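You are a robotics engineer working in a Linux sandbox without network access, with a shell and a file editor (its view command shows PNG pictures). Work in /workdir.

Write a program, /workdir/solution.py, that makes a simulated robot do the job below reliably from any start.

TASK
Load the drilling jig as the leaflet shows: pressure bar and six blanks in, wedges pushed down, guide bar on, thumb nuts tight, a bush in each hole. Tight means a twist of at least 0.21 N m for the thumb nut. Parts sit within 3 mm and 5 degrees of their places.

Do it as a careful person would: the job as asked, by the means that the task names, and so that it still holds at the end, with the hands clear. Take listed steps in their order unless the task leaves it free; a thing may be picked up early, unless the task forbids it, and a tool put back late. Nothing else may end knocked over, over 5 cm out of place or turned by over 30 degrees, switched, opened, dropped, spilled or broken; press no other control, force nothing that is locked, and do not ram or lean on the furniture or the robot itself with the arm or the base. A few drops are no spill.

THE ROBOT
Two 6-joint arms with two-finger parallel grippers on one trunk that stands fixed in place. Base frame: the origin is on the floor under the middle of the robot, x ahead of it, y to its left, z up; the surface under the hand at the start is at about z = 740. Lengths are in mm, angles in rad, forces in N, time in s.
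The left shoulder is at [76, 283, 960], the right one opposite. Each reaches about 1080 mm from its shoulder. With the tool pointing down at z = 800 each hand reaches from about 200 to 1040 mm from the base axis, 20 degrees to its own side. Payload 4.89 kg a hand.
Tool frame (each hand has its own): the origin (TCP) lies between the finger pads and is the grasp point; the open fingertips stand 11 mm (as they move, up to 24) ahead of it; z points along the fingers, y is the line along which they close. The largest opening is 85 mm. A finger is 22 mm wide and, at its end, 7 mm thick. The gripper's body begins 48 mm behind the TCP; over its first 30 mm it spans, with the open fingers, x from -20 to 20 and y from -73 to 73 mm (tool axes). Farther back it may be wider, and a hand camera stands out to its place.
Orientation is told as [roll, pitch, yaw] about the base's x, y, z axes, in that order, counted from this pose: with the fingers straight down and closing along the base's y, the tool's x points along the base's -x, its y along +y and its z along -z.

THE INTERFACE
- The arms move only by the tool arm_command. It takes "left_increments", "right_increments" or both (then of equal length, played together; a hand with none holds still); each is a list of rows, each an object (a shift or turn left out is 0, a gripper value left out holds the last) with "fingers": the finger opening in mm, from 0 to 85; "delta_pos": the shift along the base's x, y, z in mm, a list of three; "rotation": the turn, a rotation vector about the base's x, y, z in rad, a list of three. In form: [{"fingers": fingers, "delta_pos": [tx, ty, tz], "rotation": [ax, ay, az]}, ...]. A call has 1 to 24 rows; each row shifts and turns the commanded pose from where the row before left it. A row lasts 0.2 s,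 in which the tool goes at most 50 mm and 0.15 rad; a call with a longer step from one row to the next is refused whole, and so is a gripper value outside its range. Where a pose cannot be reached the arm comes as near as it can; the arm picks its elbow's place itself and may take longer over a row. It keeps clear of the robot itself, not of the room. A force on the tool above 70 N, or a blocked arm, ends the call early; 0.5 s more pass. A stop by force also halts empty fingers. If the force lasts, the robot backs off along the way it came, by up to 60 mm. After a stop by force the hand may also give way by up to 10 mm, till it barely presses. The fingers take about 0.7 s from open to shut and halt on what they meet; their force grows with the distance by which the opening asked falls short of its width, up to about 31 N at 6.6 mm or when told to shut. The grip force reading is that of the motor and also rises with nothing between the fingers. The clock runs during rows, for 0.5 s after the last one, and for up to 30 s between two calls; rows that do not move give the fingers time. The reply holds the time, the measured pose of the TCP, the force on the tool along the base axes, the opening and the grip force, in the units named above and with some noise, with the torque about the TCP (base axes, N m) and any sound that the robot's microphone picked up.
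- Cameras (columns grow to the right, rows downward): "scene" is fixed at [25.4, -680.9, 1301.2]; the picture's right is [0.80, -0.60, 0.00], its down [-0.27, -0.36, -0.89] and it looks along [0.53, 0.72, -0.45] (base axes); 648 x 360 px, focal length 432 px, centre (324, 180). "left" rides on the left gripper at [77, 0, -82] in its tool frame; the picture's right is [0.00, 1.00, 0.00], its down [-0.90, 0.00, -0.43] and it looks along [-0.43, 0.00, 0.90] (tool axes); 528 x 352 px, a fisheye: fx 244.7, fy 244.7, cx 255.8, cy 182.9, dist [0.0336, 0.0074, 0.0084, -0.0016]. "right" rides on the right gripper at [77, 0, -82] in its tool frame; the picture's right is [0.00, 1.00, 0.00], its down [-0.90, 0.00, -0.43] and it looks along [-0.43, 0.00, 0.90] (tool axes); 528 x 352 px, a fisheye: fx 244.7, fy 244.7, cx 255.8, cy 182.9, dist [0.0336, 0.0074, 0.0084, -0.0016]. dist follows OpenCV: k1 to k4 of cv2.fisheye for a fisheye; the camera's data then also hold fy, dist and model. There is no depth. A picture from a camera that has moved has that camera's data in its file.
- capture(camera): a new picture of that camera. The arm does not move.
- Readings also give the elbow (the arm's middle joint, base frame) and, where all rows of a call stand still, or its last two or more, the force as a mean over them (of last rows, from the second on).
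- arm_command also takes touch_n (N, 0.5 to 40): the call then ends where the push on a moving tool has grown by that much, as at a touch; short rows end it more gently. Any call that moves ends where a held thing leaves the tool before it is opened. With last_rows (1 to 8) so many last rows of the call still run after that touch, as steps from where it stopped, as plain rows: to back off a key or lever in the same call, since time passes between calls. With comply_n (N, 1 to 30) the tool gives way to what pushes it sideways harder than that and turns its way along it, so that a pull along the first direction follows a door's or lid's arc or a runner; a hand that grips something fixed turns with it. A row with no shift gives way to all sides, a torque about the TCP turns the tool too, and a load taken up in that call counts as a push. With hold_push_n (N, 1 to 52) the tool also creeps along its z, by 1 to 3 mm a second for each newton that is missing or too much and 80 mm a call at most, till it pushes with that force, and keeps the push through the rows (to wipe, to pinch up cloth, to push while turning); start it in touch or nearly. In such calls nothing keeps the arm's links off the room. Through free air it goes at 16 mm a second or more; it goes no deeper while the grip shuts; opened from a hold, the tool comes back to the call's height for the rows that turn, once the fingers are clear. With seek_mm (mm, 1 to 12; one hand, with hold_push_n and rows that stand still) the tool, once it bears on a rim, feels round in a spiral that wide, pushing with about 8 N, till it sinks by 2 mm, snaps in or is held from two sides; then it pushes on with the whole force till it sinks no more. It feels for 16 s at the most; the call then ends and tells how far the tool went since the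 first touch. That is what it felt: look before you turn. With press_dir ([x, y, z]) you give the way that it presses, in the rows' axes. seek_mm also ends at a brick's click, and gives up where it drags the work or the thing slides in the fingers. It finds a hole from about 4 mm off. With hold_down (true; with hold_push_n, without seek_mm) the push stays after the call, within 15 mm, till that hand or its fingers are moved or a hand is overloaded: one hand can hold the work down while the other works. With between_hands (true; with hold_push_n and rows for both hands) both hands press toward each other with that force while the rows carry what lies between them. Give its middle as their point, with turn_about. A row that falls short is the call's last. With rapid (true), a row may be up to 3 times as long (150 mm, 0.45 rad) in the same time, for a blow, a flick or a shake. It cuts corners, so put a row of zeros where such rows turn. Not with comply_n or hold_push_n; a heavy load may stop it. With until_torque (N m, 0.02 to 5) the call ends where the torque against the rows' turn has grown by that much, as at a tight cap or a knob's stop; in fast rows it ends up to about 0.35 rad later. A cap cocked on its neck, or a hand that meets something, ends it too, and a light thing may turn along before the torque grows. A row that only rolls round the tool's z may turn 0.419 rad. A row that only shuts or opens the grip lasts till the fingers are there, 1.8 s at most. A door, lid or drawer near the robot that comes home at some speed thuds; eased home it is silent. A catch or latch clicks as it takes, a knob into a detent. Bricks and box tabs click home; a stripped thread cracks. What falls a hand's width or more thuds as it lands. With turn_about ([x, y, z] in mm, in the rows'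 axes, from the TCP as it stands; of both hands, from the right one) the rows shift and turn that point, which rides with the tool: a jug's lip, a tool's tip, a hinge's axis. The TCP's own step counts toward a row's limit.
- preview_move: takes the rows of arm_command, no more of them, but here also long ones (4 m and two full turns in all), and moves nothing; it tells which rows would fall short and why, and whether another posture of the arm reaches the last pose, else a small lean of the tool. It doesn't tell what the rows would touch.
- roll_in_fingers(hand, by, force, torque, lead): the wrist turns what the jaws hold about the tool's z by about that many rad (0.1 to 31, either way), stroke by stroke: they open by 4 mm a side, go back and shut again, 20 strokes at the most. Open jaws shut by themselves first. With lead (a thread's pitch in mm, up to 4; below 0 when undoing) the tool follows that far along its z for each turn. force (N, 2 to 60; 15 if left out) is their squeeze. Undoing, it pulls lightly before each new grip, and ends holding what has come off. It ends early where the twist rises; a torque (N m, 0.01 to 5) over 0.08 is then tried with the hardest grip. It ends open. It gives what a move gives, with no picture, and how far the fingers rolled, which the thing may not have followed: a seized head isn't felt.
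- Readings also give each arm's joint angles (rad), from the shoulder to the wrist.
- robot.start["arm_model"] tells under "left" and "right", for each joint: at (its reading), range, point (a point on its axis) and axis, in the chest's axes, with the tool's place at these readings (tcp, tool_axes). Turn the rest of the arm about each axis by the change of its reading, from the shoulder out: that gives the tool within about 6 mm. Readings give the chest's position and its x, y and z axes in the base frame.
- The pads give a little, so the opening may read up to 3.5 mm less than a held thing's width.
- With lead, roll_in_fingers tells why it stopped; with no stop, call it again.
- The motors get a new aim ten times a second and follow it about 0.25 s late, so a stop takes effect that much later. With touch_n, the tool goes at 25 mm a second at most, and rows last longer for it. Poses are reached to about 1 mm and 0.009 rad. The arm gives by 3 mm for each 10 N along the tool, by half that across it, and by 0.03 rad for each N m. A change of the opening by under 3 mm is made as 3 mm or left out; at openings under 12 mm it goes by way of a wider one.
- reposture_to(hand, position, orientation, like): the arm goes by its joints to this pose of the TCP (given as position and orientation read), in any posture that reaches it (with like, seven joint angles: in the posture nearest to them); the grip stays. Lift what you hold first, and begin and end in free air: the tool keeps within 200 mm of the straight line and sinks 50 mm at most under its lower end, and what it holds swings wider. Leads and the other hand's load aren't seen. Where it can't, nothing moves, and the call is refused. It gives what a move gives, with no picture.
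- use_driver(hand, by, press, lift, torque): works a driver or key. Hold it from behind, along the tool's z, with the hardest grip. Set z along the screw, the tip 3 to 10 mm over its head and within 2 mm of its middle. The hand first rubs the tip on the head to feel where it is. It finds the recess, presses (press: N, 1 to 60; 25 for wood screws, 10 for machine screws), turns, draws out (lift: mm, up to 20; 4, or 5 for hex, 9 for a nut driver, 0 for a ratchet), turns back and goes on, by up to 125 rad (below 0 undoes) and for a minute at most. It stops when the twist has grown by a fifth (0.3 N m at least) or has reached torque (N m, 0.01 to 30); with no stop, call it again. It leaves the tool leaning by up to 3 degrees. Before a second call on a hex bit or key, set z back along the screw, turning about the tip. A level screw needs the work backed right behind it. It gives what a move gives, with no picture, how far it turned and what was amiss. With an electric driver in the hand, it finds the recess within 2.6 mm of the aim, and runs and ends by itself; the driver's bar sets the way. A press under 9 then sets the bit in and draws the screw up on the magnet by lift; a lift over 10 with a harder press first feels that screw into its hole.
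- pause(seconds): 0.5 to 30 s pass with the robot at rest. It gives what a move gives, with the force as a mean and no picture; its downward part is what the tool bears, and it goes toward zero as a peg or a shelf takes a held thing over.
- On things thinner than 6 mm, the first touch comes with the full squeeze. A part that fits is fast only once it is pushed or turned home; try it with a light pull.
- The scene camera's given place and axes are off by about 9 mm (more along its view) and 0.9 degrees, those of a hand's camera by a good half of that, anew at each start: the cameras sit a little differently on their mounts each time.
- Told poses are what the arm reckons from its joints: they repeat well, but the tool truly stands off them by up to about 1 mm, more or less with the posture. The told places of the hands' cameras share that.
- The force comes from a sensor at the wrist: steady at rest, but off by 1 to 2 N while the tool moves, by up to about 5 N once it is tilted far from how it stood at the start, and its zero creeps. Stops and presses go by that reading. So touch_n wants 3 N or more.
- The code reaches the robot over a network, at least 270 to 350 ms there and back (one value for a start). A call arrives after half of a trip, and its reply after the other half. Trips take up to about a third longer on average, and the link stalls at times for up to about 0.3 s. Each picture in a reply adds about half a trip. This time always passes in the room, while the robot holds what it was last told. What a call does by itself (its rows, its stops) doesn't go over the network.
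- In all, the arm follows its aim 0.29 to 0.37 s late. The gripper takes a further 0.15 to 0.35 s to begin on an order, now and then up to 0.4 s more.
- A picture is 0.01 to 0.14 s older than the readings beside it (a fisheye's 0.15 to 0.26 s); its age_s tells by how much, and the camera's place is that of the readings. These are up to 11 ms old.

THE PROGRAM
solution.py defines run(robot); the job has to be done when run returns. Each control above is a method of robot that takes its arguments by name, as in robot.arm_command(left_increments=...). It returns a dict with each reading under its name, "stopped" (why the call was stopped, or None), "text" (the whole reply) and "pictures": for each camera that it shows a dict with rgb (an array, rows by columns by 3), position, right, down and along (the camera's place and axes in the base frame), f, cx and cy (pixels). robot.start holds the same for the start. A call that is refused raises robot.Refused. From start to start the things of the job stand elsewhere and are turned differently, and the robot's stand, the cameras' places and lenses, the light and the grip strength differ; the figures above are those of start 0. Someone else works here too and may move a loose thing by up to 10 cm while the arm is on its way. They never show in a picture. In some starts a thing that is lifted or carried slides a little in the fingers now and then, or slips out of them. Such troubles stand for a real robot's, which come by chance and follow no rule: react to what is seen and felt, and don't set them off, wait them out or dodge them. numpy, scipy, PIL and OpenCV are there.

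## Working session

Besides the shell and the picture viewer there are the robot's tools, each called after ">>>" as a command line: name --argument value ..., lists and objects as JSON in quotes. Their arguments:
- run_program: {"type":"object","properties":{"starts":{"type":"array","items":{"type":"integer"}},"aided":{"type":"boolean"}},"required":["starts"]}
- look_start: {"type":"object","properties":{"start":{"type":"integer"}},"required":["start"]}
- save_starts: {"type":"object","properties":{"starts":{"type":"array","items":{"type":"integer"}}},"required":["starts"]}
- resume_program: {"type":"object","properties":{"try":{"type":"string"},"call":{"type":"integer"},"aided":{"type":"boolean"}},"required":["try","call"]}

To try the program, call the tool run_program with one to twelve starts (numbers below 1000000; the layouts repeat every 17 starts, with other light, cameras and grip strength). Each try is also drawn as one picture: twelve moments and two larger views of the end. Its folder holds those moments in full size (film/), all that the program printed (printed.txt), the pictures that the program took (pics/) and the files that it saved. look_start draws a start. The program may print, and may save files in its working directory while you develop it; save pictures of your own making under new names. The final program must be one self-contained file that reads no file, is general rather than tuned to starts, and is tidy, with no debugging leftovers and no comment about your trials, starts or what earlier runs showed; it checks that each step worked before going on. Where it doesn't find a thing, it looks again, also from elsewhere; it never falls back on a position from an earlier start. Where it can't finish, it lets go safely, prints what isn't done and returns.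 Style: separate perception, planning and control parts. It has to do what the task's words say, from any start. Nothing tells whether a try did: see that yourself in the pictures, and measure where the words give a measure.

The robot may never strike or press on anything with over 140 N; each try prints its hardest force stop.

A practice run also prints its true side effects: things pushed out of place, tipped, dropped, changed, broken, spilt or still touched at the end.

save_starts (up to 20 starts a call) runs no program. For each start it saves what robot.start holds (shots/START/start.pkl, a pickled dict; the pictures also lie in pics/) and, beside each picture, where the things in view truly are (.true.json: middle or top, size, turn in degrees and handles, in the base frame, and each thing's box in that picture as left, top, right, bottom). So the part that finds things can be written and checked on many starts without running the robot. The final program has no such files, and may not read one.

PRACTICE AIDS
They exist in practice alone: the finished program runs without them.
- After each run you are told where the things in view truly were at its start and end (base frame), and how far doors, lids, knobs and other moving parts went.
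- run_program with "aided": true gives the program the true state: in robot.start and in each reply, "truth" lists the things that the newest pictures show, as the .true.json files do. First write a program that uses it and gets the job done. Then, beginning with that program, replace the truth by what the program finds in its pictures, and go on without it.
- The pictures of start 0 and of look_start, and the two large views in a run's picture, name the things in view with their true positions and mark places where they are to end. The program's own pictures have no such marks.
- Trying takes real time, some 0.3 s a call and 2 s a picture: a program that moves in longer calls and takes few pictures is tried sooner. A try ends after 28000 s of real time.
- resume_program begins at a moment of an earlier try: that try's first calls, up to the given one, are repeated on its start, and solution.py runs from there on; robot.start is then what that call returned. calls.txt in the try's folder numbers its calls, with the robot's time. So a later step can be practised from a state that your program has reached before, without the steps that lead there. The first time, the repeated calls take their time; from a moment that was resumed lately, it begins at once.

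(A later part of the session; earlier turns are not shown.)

View /workdir/runs/059_start215/film.png

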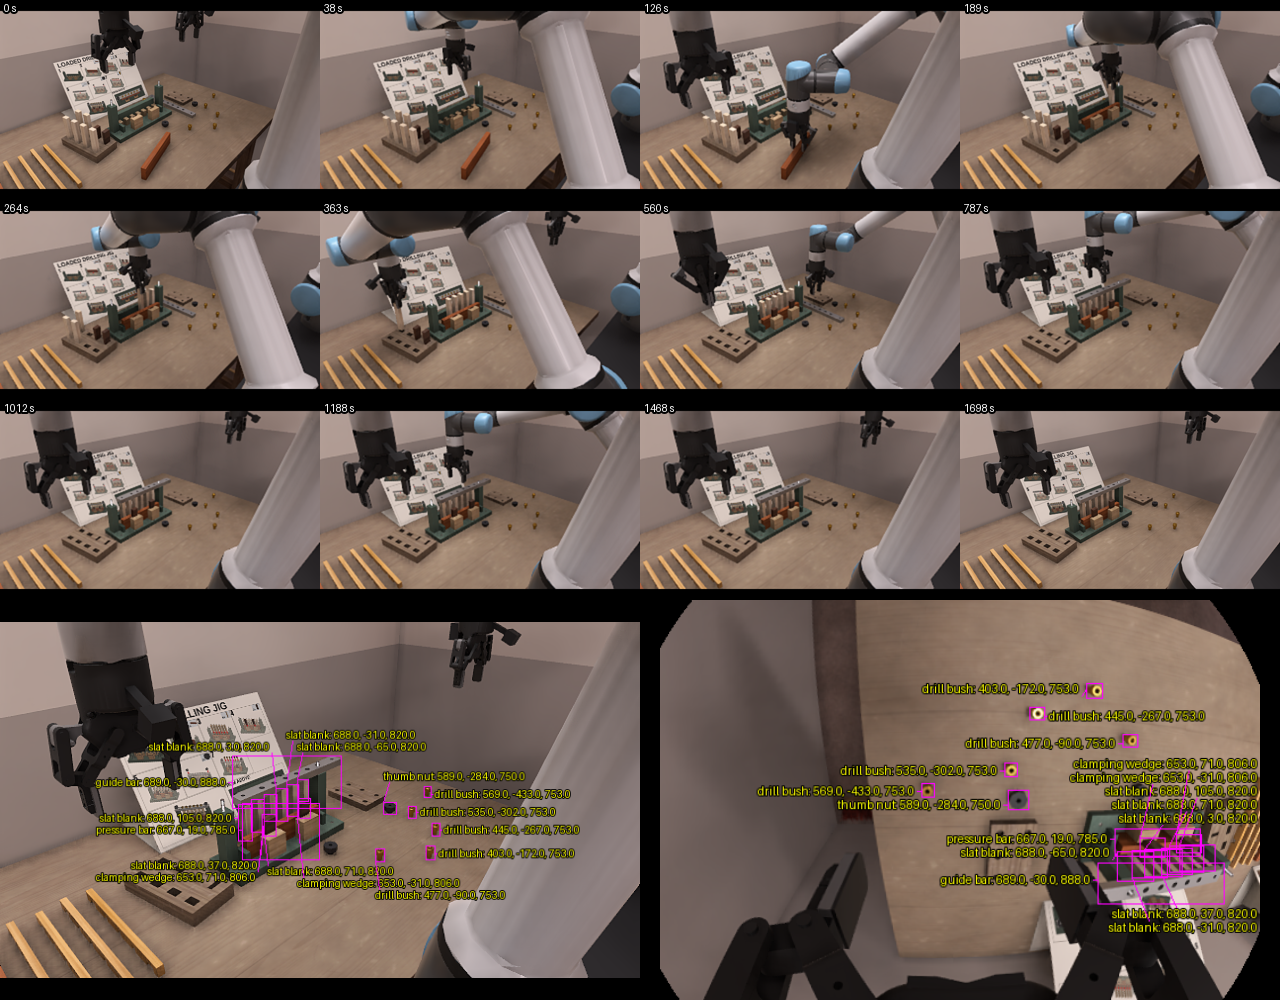

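View /workdir/runs/059_start222/film.png

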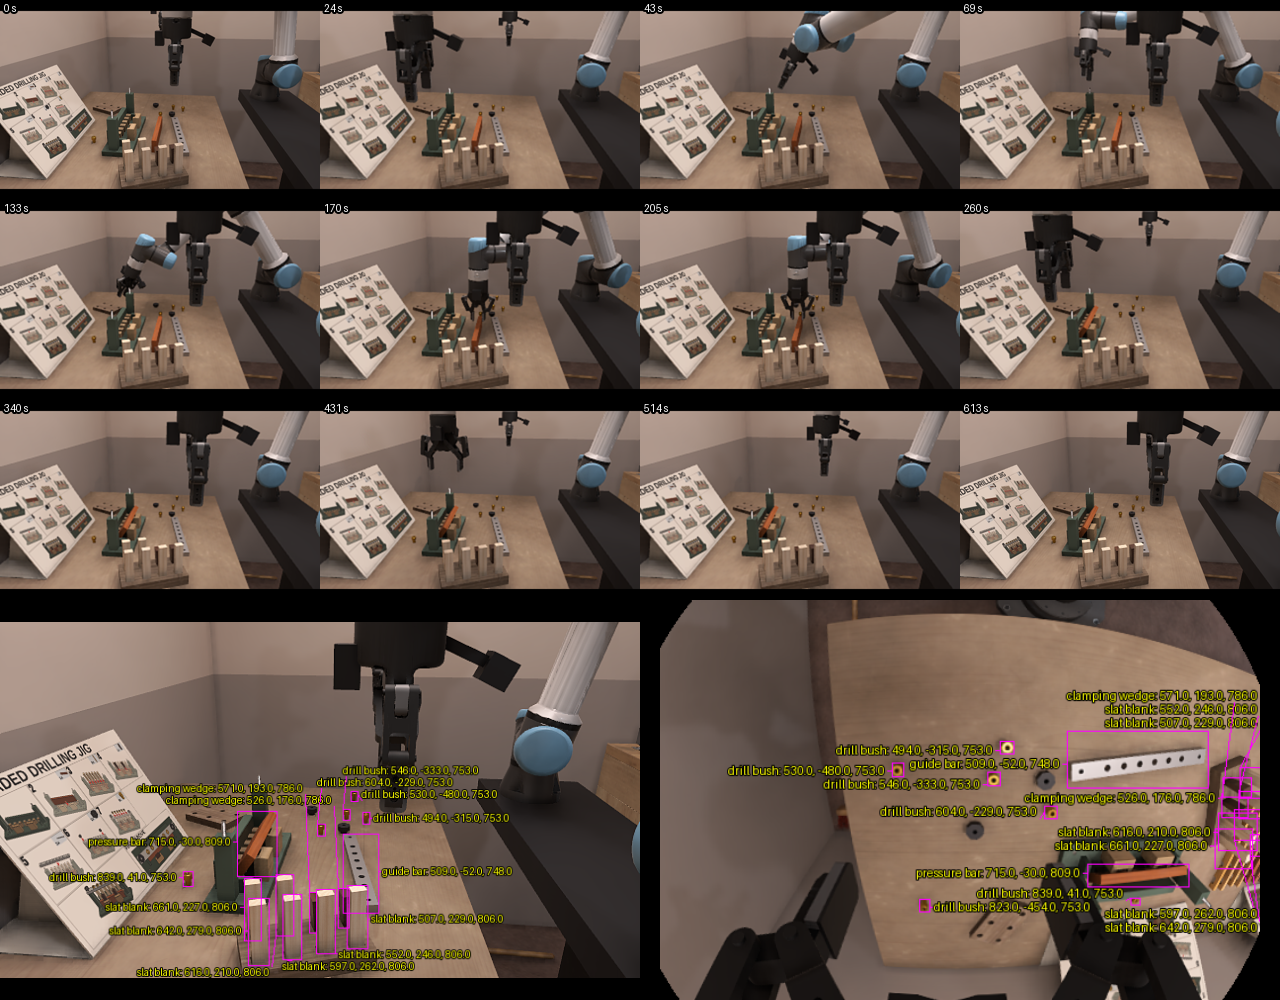

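```bash
cd /workdir && wc -l src/*.py && cat src/7_job.py
```

```text
  196 src/1_geometry.py
  182 src/2_models.py
  264 src/3_views.py
  272 src/4_finding.py
  301 src/5_planning.py
  155 src/6_control.py
  439 src/7_job.py
 1809 total


# ======================================================================================
# The job
# ======================================================================================

ATTEMPTS, MOVES = 5, 6      # the tries at a step, and the moves of a part within one
LIFT = 35.0                 # a part is lifted this far gently
TIGHT, THREAD = 0.37, 1.25  # the twist asked for on a thumb nut (N m), and its thread's pitch
PUSHES = (24, 34, 44)       # the pushes on a wedge or a bush, till it is down

SURVEY = {"right": ((500, -400), (700, -400), (680, -150), (500, -150)),
          "left": ((500, 350), (680, 350), (680, 120), (500, 120))}
# Attitudes of the hand for looking at something: yaw, and lean about the base's x and y.
ALL_ROUND = ((1.57, 0, 0), (0, 0.4, 0), (0, 0, -0.45), (0, 0, 0), (0, -0.4, 0), (-1.57, 0, 0))
SIDES = ((1.57, 0, -0.3), (0, 0, -0.4), (-1.57, 0, -0.3))
CLOSER = ((1.57, 0, 0), (0, 0, 0), (-1.57, 0, 0))
# Where a part is tried, along and across the jig, till it goes in.
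DODGES = ((0, 0), (1.2, 0), (-1.2, 0), (0, -1.3), (0, 1.3), (3.2, 0), (-3.2, 0),
          (1.8, 1.5), (-1.8, -1.5), (-1.8, 1.5), (1.8, -1.5))


class Job:
    def __init__(self, robot):
        self.left, self.right = Arm(robot, "left"), Arm(robot, "right")
        self.arms = (self.right, self.left)
        self.world = World()

    # ---- getting about ----

    def travel(self, arm, goal, opening=None):
        """Takes a hand, with what it holds, over everything to the goal; the other one makes room."""
        for other in self.arms:
            if other is not arm and np.linalg.norm(other.aim[:3, 3] - other.home[:3, 3]) > 20:
                self._travel(other, other.home)
        self._travel(arm, goal, opening)

    def _travel(self, arm, goal, opening=None):
        load = carry(arm.held, arm.part.shape.cloud) if arm.part else None
        up, *rest = route(arm.reach, arm.aim, goal, max(arm.opening, opening or 0), self.world.bodies(), load)
        if opening is not None and up[2, 3] > arm.aim[2, 3] + 1:
            arm.go(up)
        arm.go(up, *rest, opening=opening)

    # ---- looking ----

    def look_from(self, arm, poses):
        views = []
        for pose in poses:
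            self.travel(arm, pose, 85)
            views.append(arm.look())
        return views

    def survey(self, arm, yaw=0.0):
        return self.look_from(arm, [pointing((x, y, TABLE + 320), yaw) for x, y in SURVEY[arm.name]])

    def look_at(self, arm, target, distance, attitudes):
        for distance in (distance, distance + 50, distance + 100):
            poses = looks_at(arm.reach, arm.camera.mount, target, distance, attitudes, self.world.bodies())
            if len(poses) > len(attitudes) / 2:
                break
        return self.look_from(arm, poses)

    def find_fixture(self, kind, views, count, least):
        """Finds a fixture in the views, or else in new ones from other sides."""
        doubt = (4, 4, 0, 0, 0, 0.03) if all(view.camera.calibrated for view in views) else (8, 8, 7, 0, 0, 0.03)
        for yaw in (None, 1.2, -1.2):
            if yaw:
                views = [view for arm in self.arms for view in self.survey(arm, yaw)]
            body = find_fixture(kind, views, doubt, count, self.world.bodies())
            if body.score > least:
                return body
        raise Trouble(f"the {kind.name} is not to be found")

    def take_stock(self):
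        """Finds everything on the bench, and the true places of the hands' cameras."""
        world = self.world = World()
        self._travel(self.left, self.left.home)
        right, left = (self.survey(arm) for arm in self.arms)
        world.jig = self.find_fixture(JIG, right, 4, 0.33)
        world.leaflet = self.find_fixture(LEAFLET, right, 4, 0.4)
        views = right + left
        for arm, own in ((self.left, left), (self.right, right)):
            close = self.look_at(arm, carry(world.jig.pose, (0, -10, 60)), 280, ALL_ROUND)
            world.jig = calibrate(arm.camera, own, close, world.jig)
            if world.jig.score < 0.35:
                raise Trouble(f"the {arm.name} camera does not make out the jig")
            views += close
        world.leaflet = fit_body(world.leaflet, views, (8, 8, 0, 0, 0, 0.02), [world.jig])
        world.leaflet.pose[2, 3] = TABLE
        world.rack = self.find_fixture(RACK, views, 2, 0.35)
        world.loose = find_racked(world.rack, views, [world.jig])
        world.board = self.find_fixture(BOARD, views, 2, 0.45)
        world.find_parts(views)

    def search_near(self, arm, kind, place, span=140):
        views = self.look_at(arm, np.r_[place[:2], TABLE + 10], 200 + span * 0.7, CLOSER)
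        self.world.find_again(kind, views, [(value - span, value + span) for value in place[:2]], checked=True)

    def search_everywhere(self, kind):
        for yaw in (0.0, 1.4, -1.4):
            self.world.find_again(kind, [view for arm in self.arms for view in self.survey(arm, yaw)], BENCH)
            if not self.world.missing(kind):
                return
        if not self.world.lying(kind):
            raise Trouble(f"no {kind.name} is to be found")

    def sits(self, arm, seat):
        """Looks whether a part is at its seat, from where the hand is and then from other sides."""
        view = arm.look()
        self.world.refit_jig(view)
        return (self.world.shows_seated(seat, [view])
                or self.world.shows_seated(seat, self.look_at(arm, self.world.seated[seat].middle, 200, SIDES)))

    # ---- handling a part ----

    def arms_for(self, part):
        return self.arms[::-1] if self.world.racked(part) or part.middle[1] > 170 else self.arms

    def plan(self, parts, ways):
        """The first of the parts that one of the ways can move, with the arm, the move and its maker."""
        for part in sorted(parts, key=lambda part: -part.score):
            for (planner, make), arm in itertools.product(ways, self.arms_for(part)):
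                move = planner(arm.reach, arm.camera.mount, part, self.world.bodies(part))
                if move:
                    return part, arm, move, make
        return None

    def move_one(self, parts, *ways):
        """Moves one of the parts in one of the ways, or else into the open. Tells whether there was room to.

        If it is gone, or if it is not yet sure how one of them lies, it looks for that instead.
        """
        for part in parts:
            if not (part.upright or part.checked):
                self.search_near(self.arms_for(part)[0], part.kind, part.middle, 30)
                return True
        planned = self.plan(parts, (*ways, (plan_setting_down, self.put_aside), (plan_drag, self.drag)))
        if not planned:
            return False
        part, arm, move, make = planned
        if self.pick(arm, part, move):
            make(arm, move)
        else:
            self.world.loose.remove(part)
            self.search_near(arm, part.kind, part.middle)
        return True

    def clear_round_jig(self):
        """Brings into the open what the loaded jig would leave no room to grip."""
        reaches = [arm.reach for arm in self.arms]
        for kind in (GUIDE, NUT, BUSH):
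            if self.world.missing(kind):
                self.search_everywhere(kind)
            for _ in range(2 * MOVES):
                if not self.move_one([part for part in self.world.lying(kind)
                                      if hemmed_in(reaches, self.right.camera.mount, part, self.world)]):
                    break

    def pick(self, arm, part, move):
        """Looks at a part from close by, if need be from other sides, and grips it. Tells whether it was there."""
        grip, opening, planned, others = move.grip, move.pick.opening, part.pose, self.world.bodies(part)
        tool = move.pick.pose @ grip.tool
        hover = hover_over(arm.reach, tool, opening, self.world.bodies())
        hidden = not in_sight(tool, grip.width, hover @ arm.camera.mount, others)
        views = self.look_at(arm, part.middle, 200, CLOSER) if hidden else []
        self.travel(arm, hover, opening)
        if not self.world.refit_part(part, views + [arm.look()]):
            return False
        tool = part.pose @ inverse(planned) @ tool
        if hand_room(arm.reach, tool, opening, others) < 0.5:
            raise Trouble(f"the {part.kind.name} lies nearer to something than it seemed")
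        arm.go(shift(z=arm.aim[2, 3] - tool[2, 3] - 8) @ tool)
        if arm.feel(tool, touch=4) and arm.pose[2, 3] > tool[2, 3] + 3:
            raise Trouble(f"the fingers met something over the {part.kind.name}")
        x, _, z = (inverse(arm.pose) @ tool)[:3, 3]
        self.world.loose.remove(part)
        arm.take(part, shift(x, 0, z) @ inverse(grip.tool), grip.width)
        return True

    def sight_load(self, arm):
        """Sees how the part lies between the pads. Gives the view."""
        view = arm.look()
        held, support = fit_held(arm.part.kind, arm.held, view, self.world.bodies())
        if support > SEEN:
            arm.held = held
        arm.part.pose = view.tool @ arm.held
        return view

    def leave(self, arm, pose, opening):
        """Lets go of a part that is on the bench at this pose."""
        self.world.loose.append(Body(arm.let_go(opening).kind, pose, score=1.0))
        arm.rise(50, step=10)

    def set_down(self, arm, goal, opening):
        """Stands or lays what the hand holds on the bench."""
        self.travel(arm, shift(z=45) @ goal @ inverse(arm.held))
        self.sight_load(arm)
        tool = goal @ inverse(arm.held)
        arm.go(shift(z=10) @ tool, step=12)
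        arm.feel(shift(z=-4) @ tool, touch=3, step=1.2)
        self.leave(arm, goal, opening)

    def lift_out(self, arm, height=LIFT):
        if not arm.lift(height):
            raise Trouble(f"the {arm.part.kind.name} is stuck")

    def put_aside(self, arm, move):
        self.lift_out(arm)
        self.set_down(arm, move.place.pose, move.place.opening)

    def drag(self, arm, move):
        arm.feel(shift(*(move.place.pose - move.pick.pose)[:3, 3] + (0, 0, 1)) @ arm.aim, touch=15)
        self.leave(arm, shift(z=-1) @ arm.pose @ arm.held, move.place.opening)

    # ---- putting a part in ----

    def height_over(self, arm, seat):
        """How far the held part's middle is over where it would be in its seat."""
        middle = seat.kind.shape.middle
        return carry(arm.pose @ arm.held, middle)[2] - carry(seat.pose(self.world.jig), middle)[2]

    def feel_for_stop(self, arm, tool):
        """Dips one end of the pressure bar and slides it up to its stop. Gives the tool's true place."""
        jig, dip = self.world.jig.pose, STOP_TOP - FLOOR - 7
        corner = BAR_SEAT.pose(self.world.jig) @ shift(x=BAR.shape.size[0] / 2)

        def dipped(x, z):
            return nudge(tool, (x, 0, z, 0, 0.07, 0), corner)

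        arm.go(dipped(-4, BAR_SEAT.mouth + 4))
        arm.feel(dipped(-4, dip), step=3)
        if arm.pose[2, 3] > dipped(-4, dip)[2, 3] + 3 or not arm.feel(dipped(7, dip), touch=3.5, step=0.5):
            return tool
        found = (arm.pose - dipped(0, dip))[:3, 3] @ jig[:3, 0]
        tool = nudge(tool, (found - 0.6, 0, 0, 0, 0, 0), jig)
        arm.play(arm.reach.between(arm.aim, shift(z=dip - 3) @ tool, 1))
        return tool

    def sink(self, arm, seat):
        """Feels straight down to the seat from where the part is. Tells whether it is in."""
        arm.feel(shift(z=-3 - self.height_over(arm, seat)) @ arm.pose, touch=seat.touch, step=2)
        return self.height_over(arm, seat) < seat.slack

    def rub_onto_studs(self, arm, seat):
        """Rubs the guide bar about on the studs' tips, in ever wider loops, till it has sunk over both."""
        along, across = self.world.jig.pose[:3, :2].T
        for sway in (2.5, 3.5, 4.5, 5.5, 6.5, 6.5):
            arm.rub([shift(*min(sway, 4.5) * np.cos(angle) * along + sway * np.sin(angle) * across) @ arm.aim
                     for angle in np.linspace(0, 2 * np.pi, 17)] + [arm.aim])
            if self.height_over(arm, seat) < 7:
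                break
        return self.sink(arm, seat)

    def twist_home(self, arm, seat, tool):
        """Twists a bush that sticks in its hole to and fro, as far as the hand has room, till it is down."""
        def turned(pose, angle):
            return nudge(pose, (0, 0, 0, 0, 0, angle), shift(*(tool @ arm.held)[:3, 3]))

        def is_clear(angle):
            pose = turned(shift(z=1) @ tool, angle)
            return arm.reach.can(pose) and hand_room(arm.reach, pose, arm.width + 5, self.world.bodies()) > 1

        now = 0.0
        for most in (0.5, -0.5, 1.0, -1.0):
            angle = max(itertools.takewhile(is_clear, np.linspace(0, most, 6)[1:]), key=abs, default=0.0)
            arm.rub([turned(arm.aim, part) for part in np.linspace(0, angle - now, 17)])
            now = angle
            if self.height_over(arm, seat) < 2.5:
                break
        return self.sink(arm, seat)

    def lower(self, arm, seat, tool):
        """Feels the held part's way down to where the tool would have it seated. Tells whether it is in."""
        if seat is GUIDE_SEAT:
            return self.rub_onto_studs(arm, seat)
        arm.feel(shift(z=-3) @ tool, touch=seat.touch, step=2)
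        if seat.kind is NUT and not arm.seek(5):
            return False
        if seat.kind is BUSH and 2.5 < self.height_over(arm, seat) < SHANK - 1:
            return self.twist_home(arm, seat, tool)
        return self.height_over(arm, seat) < seat.slack

    def insert(self, arm, seat, likeness):
        """Brings the held part over its seat, sights both, and tries it there and round about."""
        def tool_at(dodge=(0, 0)):
            return seat.pose(self.world.jig) @ shift(*dodge) @ likeness @ inverse(arm.held)

        self.travel(arm, shift(z=seat.entry) @ tool_at())
        for dodge in DODGES:
            self.world.refit_jig(self.sight_load(arm), arm.part)
            tool = tool_at(dodge)
            if seat is BAR_SEAT:
                tool = self.feel_for_stop(arm, tool)
            else:
                arm.go(shift(z=seat.mouth + 5) @ tool, step=12)
            if self.lower(arm, seat, tool):
                return
            self.lift_out(arm, seat.entry - self.height_over(arm, seat))
        raise Trouble(f"the {seat.kind.name} does not go in")

    def tighten(self, arm):
        """Runs the nut between the fingers down its stud till it is tight, which leaves the hand open."""
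        if not any(arm.screw(TIGHT, THREAD) for _ in range(6)):
            raise Trouble("a thumb nut does not get tight")
        arm.part = None

    def put_in(self, seat, arm, move):
        """Puts the held part into its seat and leaves it there. If it is then not seen there, it is sought."""
        world, part, opening = self.world, arm.part, move.place.opening
        if arm.lift(LIFT):
            self.insert(arm, seat, inverse(seat.pose(world.jig)) @ move.place.pose)
        elif not (world.stands_in(part, seat)
                  and self.lower(arm, seat, shift(z=-self.height_over(arm, seat)) @ arm.aim)):
            raise Trouble(f"the {seat.kind.name} is stuck")
        if hand_room(arm.reach, shift(z=2) @ arm.pose, opening, world.bodies()) < 1:
            opening = arm.width + 4.5
        if seat.kind is NUT:
            self.tighten(arm)
        else:
            arm.let_go(opening)
        part.pose = shift(z=max(self.height_over(arm, seat), 0) * (seat.kind is WEDGE)) @ seat.pose(world.jig)
        world.seated[seat] = part
        arm.rise(50, step=12)
        if seat.kind is not WEDGE and not self.sits(arm, seat):
            self.search_near(arm, seat.kind, world.seated.pop(seat).middle)

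    def fill(self, seat):
        """Gets a part into a seat, if need be by way of an open place."""
        most_lean = 1.0 if seat.kind in (BLANK, WEDGE) else 0.1
        for _ in range(MOVES):
            if not self.world.lying(seat.kind):
                self.search_everywhere(seat.kind)
            to_seat = partial(plan_move, goals=[seat.pose(self.world.jig)], most_lean=most_lean)
            if not self.move_one(self.world.parts_for(seat), (to_seat, partial(self.put_in, seat))):
                raise Trouble(f"there is no room to grip the {seat.kind.name}")
            if seat in self.world.seated:
                return
        raise Trouble(f"the {seat.kind.name} is not to be brought to the jig")

    def recover(self):
        """Gets the hands empty and clear after a step that did not work."""
        for arm in self.arms:
            if arm.part and arm.holds() and arm.lift(LIFT):
                part = replace(arm.part, pose=arm.pose @ arm.held)
                spot = free_spot(arm.reach, part, self.world.bodies())
                self.set_down(arm, part.kind.resting(frame(part.pose[:3, :3]), *spot), arm.width + 10)
            elif arm.part:
                part = arm.let_go(min(max(arm.opening, arm.width) + 8, 85))
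                arm.rise(40, step=12)
                self.search_near(arm, part.kind, part.middle)

    # ---- pushing things home ----

    def poke_over(self, point, quarters, height, *touched):
        """Brings shut fingertips over a point. Gives the arm, and the pose that has them at the point."""
        for arm in self.arms[::-1]:
            tool = plan_poke(arm.reach, self.world.jig, point, quarters, self.world.bodies(*touched))
            if arm.reach.can(shift(z=CROSSING - point[2]) @ tool):
                self.travel(arm, shift(z=height) @ tool, 0)
                return arm, tool
        raise Trouble("the jig is out of reach")

    def close_up_bar(self):
        """Pushes the pressure bar up to the blanks, which opens the notches for the wedges."""
        jig = self.world.jig
        arm, tool = self.poke_over(carry(jig.pose, (0, -50, FLOOR + 20)), (1,), 45)
        if arm.feel(tool) or not arm.feel(nudge(tool, (0, 20, 0, 0, 0, 0), jig.pose), touch=10, step=1):
            raise Trouble("the pressure bar is not felt where it should be")
        arm.go(tool, shift(z=45) @ tool, step=12)
        self.world.seated[BAR_SEAT].pose = jig.pose @ shift(0, -20.5, FLOOR)

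    def push_down(self, seat, leeway):
        """Pushes a part down with the shut fingertips, and feels whether it ends within the leeway of its place."""
        part, place = self.world.seated[seat], seat.pose(self.world.jig)
        arm, tool = self.poke_over(carry(place, (0, 0, part.shape.size[2])), range(4), seat.slack + 10, part)
        height = np.inf
        if arm.feel(shift(z=-8) @ tool, step=2):
            for force in PUSHES:
                if height > 0.8 and arm.press(force):
                    height = arm.pose[2, 3] - tool[2, 3]
        arm.rise(50, step=12)
        if height > leeway:
            raise Trouble(f"a {part.kind.name} does not go down")
        part.pose = shift(z=height) @ place

    # ---- the whole ----

    def inspect(self):
        """Looks the loaded jig over; a nut or bush that is not home is put in again."""
        arm, world = self.right, self.world
        views = self.look_at(arm, carry(world.jig.pose, (0, -20, 100)), 260, SIDES)
        for seat in SEATS:
            if seat not in world.seated:
                self.fill(seat)
            elif not (world.shows_seated(seat, views) or self.sits(arm, seat)):
                if seat.kind in (NUT, BUSH):
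                    self.search_near(arm, seat.kind, world.seated.pop(seat).middle)
                raise Trouble(f"the {seat.kind.name} is not seen at its place")

    def steps(self):
        def filling(seats):
            return [(f"{seat.kind.name} in place", partial(self.fill, seat)) for seat in seats]

        def pushing(seats, leeway):
            return [(f"{seat.kind.name} pushed down", partial(self.push_down, seat, leeway)) for seat in seats]

        # Each wedge is pushed twice, since the other one's push may ease it.
        return [("things found", self.take_stock), ("room made", self.clear_round_jig),
                *filling([BAR_SEAT, *BLANK_SEATS]), ("pressure bar against the blanks", self.close_up_bar),
                *filling(WEDGE_SEATS), *pushing(WEDGE_SEATS * 2, 1.5),
                *filling([GUIDE_SEAT, *NUT_SEATS, *BUSH_SEATS]), *pushing(BUSH_SEATS, 2.5),
                ("last look", self.inspect)]

    def attempt(self, step):
        """Tries a step a few times, each time with empty hands. Tells whether it worked."""
        for _ in range(ATTEMPTS):
            try:
                self.recover()
                step()
                return True
            except Trouble as trouble:
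                print(f"trouble: {trouble}")
        return False

    def withdraw(self):
        for arm in self.arms:
            self._travel(arm, arm.home)


def run(robot):
    job = Job(robot)
    steps = job.steps()
    while steps and job.attempt(steps[0][1]):
        del steps[0]
    if not job.attempt(job.withdraw):
        steps.append(("hands clear", None))
    if steps:
        print("not done: " + ", ".join(dict.fromkeys(name for name, _ in steps)))
```

```bash
cd /workdir && cat src/1_geometry.py src/2_models.py
```

```text
"""Load the drilling jig: pressure bar, blanks, wedges, guide bar, thumb nuts and bushes.

Sections: geometry, the things of the job, perception, planning, control, the job.
Lengths are in mm, angles in rad, forces in N; a pose is a 4 x 4 matrix in the base frame.
"""
import itertools
from collections import namedtuple
from dataclasses import dataclass, replace
from functools import cached_property, lru_cache, partial

import cv2
import numpy as np
from scipy.spatial.transform import Rotation


class Trouble(Exception):
    """A step did not work."""


# ======================================================================================
# Geometry
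# ======================================================================================

def frame(axes=np.eye(3), position=(0, 0, 0)):
    pose = np.eye(4)
    pose[:3, :3], pose[:3, 3] = axes, position
    return pose


def shift(x=0.0, y=0.0, z=0.0):
    return frame(position=(x, y, z))


def turn(x=0.0, y=0.0, z=0.0):
    """The pose of a rotation vector."""
    return twisted((0, 0, 0, x, y, z))


def inverse(pose):
    return frame(pose[:3, :3].T, -pose[:3, :3].T @ pose[:3, 3])


def carry(pose, points):
    return np.asarray(points, float) @ pose[:3, :3].T + pose[:3, 3]


def rotation_vector(axes):
    return Rotation.from_matrix(axes).as_rotvec()


def twisted(twist):
    """The pose of a shift (twist[:3]) and a rotation vector (twist[3:])."""
    return frame(cv2.Rodrigues(np.array(twist[3:], float))[0], twist[:3])


def nudge(pose, twist, about):
    """The pose shifted and turned by a twist, in and about the frame `about`."""
    return about @ twisted(twist) @ inverse(about) @ pose


def unit(vectors):
    return vectors / (np.linalg.norm(vectors, axis=-1, keepdims=True) + 1e-12)


def angle_between(a, b):
    return float(np.arccos(np.clip(unit(np.asarray(a, float)) @ unit(np.asarray(b, float)), -1, 1)))


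def wrap(angle):
    return (angle + np.pi) % (2 * np.pi) - np.pi


# A convex piece spans two rings of corners. Its style tells which edges show: all of them
# ("flat"), the rims and the outline ("round"), or only the upper rim ("hole").
Piece = namedtuple("Piece", "low high style", defaults=["flat"])


def rectangle(xs, ys, z):
    (x0, x1), (y0, y1) = sorted(xs), sorted(ys)
    return np.array([[x0, y0, z], [x1, y0, z], [x1, y1, z], [x0, y1, z]], float)


def ring(radius, z, x=0.0, y=0.0, corners=24):
    angles = (np.arange(corners) + 0.5) * 2 * np.pi / corners
    return np.c_[x + radius * np.cos(angles), y + radius * np.sin(angles), np.full(corners, z)]


def box(xs, ys, zs):
    return Piece(rectangle(xs, ys, zs[0]), rectangle(xs, ys, zs[1]))


def drum(radius, zs, x=0.0, y=0.0):
    return Piece(ring(radius, zs[0], x, y), ring(radius, zs[1], x, y), "round")


def hole(radius, z, x=0.0, y=0.0):
    """The rim of a hole in a level face; a face at z <= 0 looks down."""
    lift = 0.01 if z > 0 else -0.01
    return Piece(ring(radius, z - lift, x, y), ring(radius, z + lift, x, y), "hole")


def _spread(start, end, step):
    """Fractions that put points about `step` apart between two points."""
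    count = max(1, int(round(np.linalg.norm(end - start) / step)))
    return (np.arange(count)[:, None] + 0.5) / count


def _plane(corners, inside):
    middle = corners.mean(0)
    normal = unit(np.cross(corners - middle, np.roll(corners, -1, 0) - middle).sum(0))
    normal *= np.sign(normal @ (middle - inside))
    return np.r_[normal, normal @ middle]


class Shape:
    """A solid of convex pieces, with points spread along its edges and over its faces."""

    def __init__(self, pieces, step=1.5):
        self.pieces, self.step = pieces, step
        self.solids = [piece for piece in pieces if piece.style != "hole"]
        self.corners = np.vstack([np.vstack(piece[:2]) for piece in pieces])
        self.middle = (self.corners.min(0) + self.corners.max(0)) / 2
        self.size = np.ptp(self.corners, axis=0)
        self.radius = np.linalg.norm(self.corners - self.middle, axis=1).max()
        self.faces = [self._faces(piece) for piece in self.solids]
        self.planes = np.vstack(self.faces)
        self.first_plane = np.cumsum([0] + [len(faces) for faces in self.faces[:-1]])

    @staticmethod
    def _faces(piece):
        """The planes of a piece: its two caps, then its sides."""
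        low, high = piece[:2]
        sides = np.stack([low, np.roll(low, -1, 0), np.roll(high, -1, 0), high], 1)
        inside = (low.mean(0) + high.mean(0)) / 2
        return np.array([_plane(corners, inside) for corners in [low, high, *sides]])

    @cached_property
    def edges(self):
        """Edge points: place, direction, the two faces that meet there, and whether it is smooth."""
        rows = []
        for piece in self.pieces:
            (low, high, style), faces = piece, self._faces(piece)
            for i in range(len(low)):
                side, before = faces[2 + i], faces[2 + (i - 1) % len(low)]
                j = (i + 1) % len(low)
                lines = [(high[i], high[j], faces[1], faces[1] if style == "hole" else side, False)]
                if style != "hole":
                    lines += [(low[i], low[j], faces[0], side, False),
                              (low[i], high[i], side, before, style == "round")]
                for start, end, *meeting in lines:
                    rows += [(start + t * (end - start), unit(end - start), *meeting)
                             for t in _spread(start, end, self.step)]
        return [np.array(column) for column in zip(*rows)]

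    @cached_property
    def skin(self):
        """Points on the faces, with their outward normals."""
        points, normals = [], []
        for (low, high, _), faces in zip(self.solids, self.faces):
            for i in range(len(low)):
                j = (i + 1) % len(low)
                patches = [(low[i], low[j], low.mean(0), low.mean(0), faces[0]),
                           (high[i], high[j], high.mean(0), high.mean(0), faces[1]),
                           (low[i], low[j], high[i], high[j], faces[2 + i])]
                for a, b, c, d, plane in patches:
                    for t in _spread((a + b) / 2, (c + d) / 2, 2 * self.step):
                        start, end = a + t * (c - a), b + t * (d - b)
                        points.append(start + _spread(start, end, 2 * self.step) * (end - start))
                        normals.append(np.tile(plane[:3], (len(points[-1]), 1)))
        return np.vstack(points), np.vstack(normals)

    @cached_property
    def cloud(self):
        """Points all over it."""
        return np.vstack([self.corners, self.edges[0][~self.edges[4]], self.skin[0]])

    def hides(self, points, eye):
        """Which points the solid hides from the eye (both in its own frame)."""
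        hidden = np.zeros(len(points), bool)
        sight = points - eye
        along = np.clip(sight @ (self.middle - eye) / (sight ** 2).sum(1), 0, 1)
        near = np.linalg.norm(eye + along[:, None] * sight - self.middle, axis=1) < self.radius
        if near.any():
            normals, offsets = self.planes[:, :3], self.planes[:, 3] - 0.15
            at_eye, at_point = normals @ eye - offsets, points[near] @ normals.T - offsets
            crossing = at_eye / (at_eye - at_point + 1e-12)
            enter = np.where(at_eye > 0, np.where(at_point > 0, 2, crossing), 0)
            leave = np.where((at_point > 0) & (at_eye <= 0), crossing, 1)
            hidden[near] = (np.maximum.reduceat(enter, self.first_plane, 1)
                            < np.minimum.reduceat(leave, self.first_plane, 1)).any(1)
        return hidden

    def distance(self, points):
        """How far points (in the solid's frame) lie outside it, at the least."""
        heights = points @ self.planes[:, :3].T - self.planes[:, 3]
        return np.maximum.reduceat(heights, self.first_plane, 1).min(1)


# ======================================================================================
# The things of the job
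# ======================================================================================

TABLE = 740.0                       # about the height of the bench
BENCH = ((290, 1000), (-600, 480))  # the part of the bench on which the job's things may lie

# The jig's frame lies on the bench midway between the studs: x along the row of pockets,
# y toward the back wall. A part's frame lies in the middle of its foot as it sits in the jig.
FLOOR, STOP_TOP, POST_TOP, STUD_TOP = 20.0, 49.5, 140.4, 165.0
POCKETS = (-85, -51, -17, 17, 51, 85)
STUDS = (-135.1, 135.1)
NOTCHES = (-51, 51)
GUIDE_TOP = POST_TOP + 16
SHANK = 15.5
SLOTS, SLOT_FLOOR = list(itertools.product((-28, 28), (-72, -24, 24, 72))), 6.0
BOARD_HOLES = list(itertools.product((-50, 0, 50), (-25, 25)))


def _jig():
    pieces = [box((-157.5, 157.5), (-68.1, 39.7), (0, FLOOR)), box((-112, 112), (11.5, 31.5), (FLOOR, 80))]
    for side, stud, notch in zip((-1, 1), STUDS, NOTCHES):
        pieces += [box((121.3 * side, 148.6 * side), (-16, 15.6), (FLOOR, POST_TOP)),
                   drum(4, (POST_TOP, STUD_TOP), stud),
                   box((108.5 * side, 119.4 * side), (-41, -9), (FLOOR, STOP_TOP)),
                   box((notch - 23.8, notch - 13.2), (-60.7, -34.2), (FLOOR, 69.5)),
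                   box((notch + 13.2, notch + 23.8), (-60.7, -34.2), (FLOOR, 69.5)),
                   Piece(rectangle((notch - 13.2, notch + 13.2), (-60.7, -36), FLOOR),
                         rectangle((notch - 13.2, notch + 13.2), (-60.7, -41.2), 69.5))]
    for x in range(-102, 103, 34):
        pieces += [box((x - 8.9, x + 8.9), (-8.8, 11.5), (FLOOR, 48)),
                   Piece(rectangle((x - 8.9, x + 8.9), (-8.8, 11.5), 48),
                         rectangle((x - 6.9, x + 6.9), (-8.8, 11.5), 50))]
    return Shape(pieces, step=3)


def fingertip(opening):
    """How far the fingertips stand ahead of the TCP."""
    return np.sqrt(57.5 ** 2 - (opening / 2 - 5.7) ** 2) - 33


@lru_cache(maxsize=None)
def fingers(opening):
    """The fingers with their linkage, in the tool's frame."""
    inner, tip, knuckle = opening / 2, fingertip(opening), 64.5 + 0.11 * opening
    pieces = [box((-20, 20), (-38, 38), (-70, -49))]
    for side in (-1, 1):
        def section(x, near, far, z):
            return rectangle((-x, x), (side * near, side * far), z)
        pieces += [Piece(section(11, inner, inner + 7.5, tip - 38), section(11, inner, inner + 7.5, tip)),
                   Piece(section(11, inner, inner + 15, tip - 38), section(11, inner, inner + 14.5, tip - 8)),
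                   Piece(section(14, inner, inner + 32, tip - 56), section(14, inner, inner + 32, tip - 37)),
                   Piece(section(20, 2, knuckle, -68), section(20, inner, inner + 32, tip - 46)),
                   Piece(section(20, 2, knuckle, -80), section(20, 2, knuckle, -68))]
    return Shape(pieces, step=3.5)


PALM = Shape([box((-17, 17), (-64, 64), (-100, -80)), box((-22, 22), (-42, 42), (-105, -70)),
              box((38, 100), (-18, 18), (-130, -75)), box((-56, -30), (-20, 20), (-120, -75)),
              drum(39, (-200, -100)), drum(48, (-310, -195))], step=6)
WRIST = Shape([box((40, 160), (-190, 190), (-55, 55))], step=10)

# A colour is a range of redness, blueness and brightness, each against the bench (View.tints).
GREEN = ((-1, -0.24), (-0.1, 0.25), (-3, 0.3))
ORANGE = ((0.2, 2), (-1, -0.05), (-3, 1))
SILVER = ((-0.3, -0.07), (0.06, 0.5), (-0.3, 2))
STEEL = ((-0.3, -0.06), (0.06, 0.5), (-3, 0.1))
BRASS = ((-0.25, 0.6), (-3, -0.18), (-2, 1))
PALE = ((-0.25, 0.1), (-0.25, 0.15), (0.12, 2))
BROWN = ((0.05, 0.6), (-0.3, 0.15), (-3, -0.2))
DARK = ((-0.12, 0.25), (-0.2, 0.15), (-3, -0.35))

UPRIGHT, UPSIDE_DOWN = np.eye(4), turn(x=np.pi)
ON_X_FACE, ON_Y_FACE = turn(y=np.pi / 2), turn(x=np.pi / 2)


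@dataclass(frozen=True, eq=False)
class Kind:
    """A sort of thing.

    `rests` are the ways in which it can lie, and turned by `period` it looks the same. It is found
    by the colour and outline of its `marks`, or else of its whole shape, `sink` under their top.
    A `plain` one has that colour on all sides.
    """
    name: str
    shape: Shape
    colour: tuple
    rests: tuple = (UPRIGHT,)
    period: float = np.pi
    marks: Shape = None
    sink: float = 0.0
    plain: bool = False

    def resting(self, rest, x=0.0, y=0.0, yaw=0.0, height=TABLE):
        """Its pose with the middle over (x, y), lying on a level surface."""
        middle, lowest = carry(rest, self.shape.middle), carry(rest, self.shape.corners)[:, 2].min()
        return shift(x, y, height) @ turn(z=yaw) @ shift(-middle[0], -middle[1], -lowest) @ rest


JIG = Kind("jig", _jig(), GREEN, marks=Shape([box((-157.5, 157.5), (-68.1, 39.7), (0, FLOOR))]))
LEAFLET = Kind("leaflet", Shape([Piece(rectangle((0, 280), (-213.5, 213.5), 0),
                                       rectangle((139, 141), (-213.5, 213.5), 277))], step=5),
               SILVER, marks=Shape([box((0, 24), (-213.5, 213.5), (0, 1))]))
RACK = Kind("rack", Shape([box((-52, 52), (-98, 98), (0, 31))], step=3), PALE,
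            marks=Shape([box((x - 7.5, x + 7.5), (y - 11.5, y + 11.5), (0, 120 + SLOT_FLOOR)) for x, y in SLOTS]))
BOARD = Kind("bush board", Shape([box((-68, 68), (-42, 42), (0, 18))]
                                 + [hole(6.9, 18, *place) for place in BOARD_HOLES], step=2),
             DARK, marks=Shape([drum(6.9, (0, 18), *place) for place in BOARD_HOLES]))
BAR = Kind("pressure bar", Shape([box((-107.5, 107.5), (-9, 9), (0, 50))], step=2), ORANGE, (UPRIGHT, ON_Y_FACE),
           plain=True)
BLANK = Kind("blank", Shape([box((-7.5, 7.5), (-11.5, 11.5), (0, 120))]), PALE, (UPRIGHT, ON_X_FACE, ON_Y_FACE))
WEDGE = Kind("wedge", Shape([Piece(rectangle((-12.5, 12.5), (-3.85, 3.85), 0), rectangle((-12.5, 12.5), (-8, 8), 80))]),
             BROWN, (ON_X_FACE, turn(x=np.pi / 2 - 0.052)))
GUIDE = Kind("guide bar", Shape([box((-152, 152), (-15, 15), (0, 16))]
                                + [hole(6.25, z, x) for x in POCKETS for z in (0, 16)]
                                + [hole(4.45, z, x) for x in STUDS for z in (0, 16)], step=2),
             SILVER, (UPRIGHT, ON_Y_FACE), plain=True)
NUT = Kind("thumb nut", Shape([drum(9.5, (0, 8)), Piece(ring(16.1, 8, corners=8), ring(16.1, 20, corners=8)),
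                               hole(4.4, 0), hole(4.4, 20)], step=1),
           STEEL, (UPRIGHT, UPSIDE_DOWN, ON_Y_FACE), np.pi / 4, sink=2, plain=True)
BUSH = Kind("bush", Shape([drum(6, (0, SHANK)), drum(9, (SHANK, 26)), hole(4.25, 0), hole(4.25, 26)], step=1),
            BRASS, (UPRIGHT, UPSIDE_DOWN, turn(x=np.radians(77))), 0.0, sink=6, plain=True)


@dataclass(eq=False)
class Body:
    """One thing: where it was last seen, how surely, and whether that was from close by."""
    kind: Kind
    pose: np.ndarray
    score: float = 0.0
    checked: bool = False

    @property
    def upright(self):
        return self.pose[2, 2] > 0.95

    @property
    def shape(self):
        return self.kind.shape

    @property
    def middle(self):
        return carry(self.pose, self.shape.middle)

    def reversed(self):
        """The same thing, turned the other way round on the spot."""
        pivot = carry(self.pose, (self.kind.marks or self.shape).middle)
        return Body(self.kind, nudge(self.pose, (0, 0, 0, 0, 0, np.pi), shift(*pivot)))

    def distance(self, points):
        return self.shape.distance(carry(inverse(self.pose), points))


@dataclass(frozen=True, eq=False)
class Seat:
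    """Where a part goes, in the jig's frame.

    It is sighted at `entry` above that, can meet something from `mouth` on, is lowered till it bears
    `touch`, and counts as put in once it is `slack` above its place or less.
    """
    kind: Kind
    x: float
    y: float
    z: float
    entry: float
    mouth: float
    touch: float = 5.0
    slack: float = 3.0

    def pose(self, jig):
        return jig.pose @ shift(self.x, self.y, self.z)


BAR_SEAT = Seat(BAR, 0, -23.5, FLOOR, 62, 50, slack=6)
BLANK_SEATS = [Seat(BLANK, x, -1.2, FLOOR, 72, 60, touch=8, slack=6) for x in POCKETS[::-1]]
WEDGE_SEATS = [Seat(WEDGE, x, -35.3, FLOOR + 6, 72, 44, slack=25) for x in NOTCHES[::-1]]
GUIDE_SEAT = Seat(GUIDE, 0, 0, POST_TOP, 37, STUD_TOP - POST_TOP, touch=8, slack=21)
NUT_SEATS = [Seat(NUT, x, 0, GUIDE_TOP, 22, STUD_TOP - GUIDE_TOP, slack=10) for x in STUDS]
BUSH_SEATS = [Seat(BUSH, x, 0, GUIDE_TOP - SHANK, 28, SHANK, slack=6.5) for x in POCKETS]
SEATS = [BAR_SEAT, *BLANK_SEATS, *WEDGE_SEATS, GUIDE_SEAT, *NUT_SEATS, *BUSH_SEATS]
```

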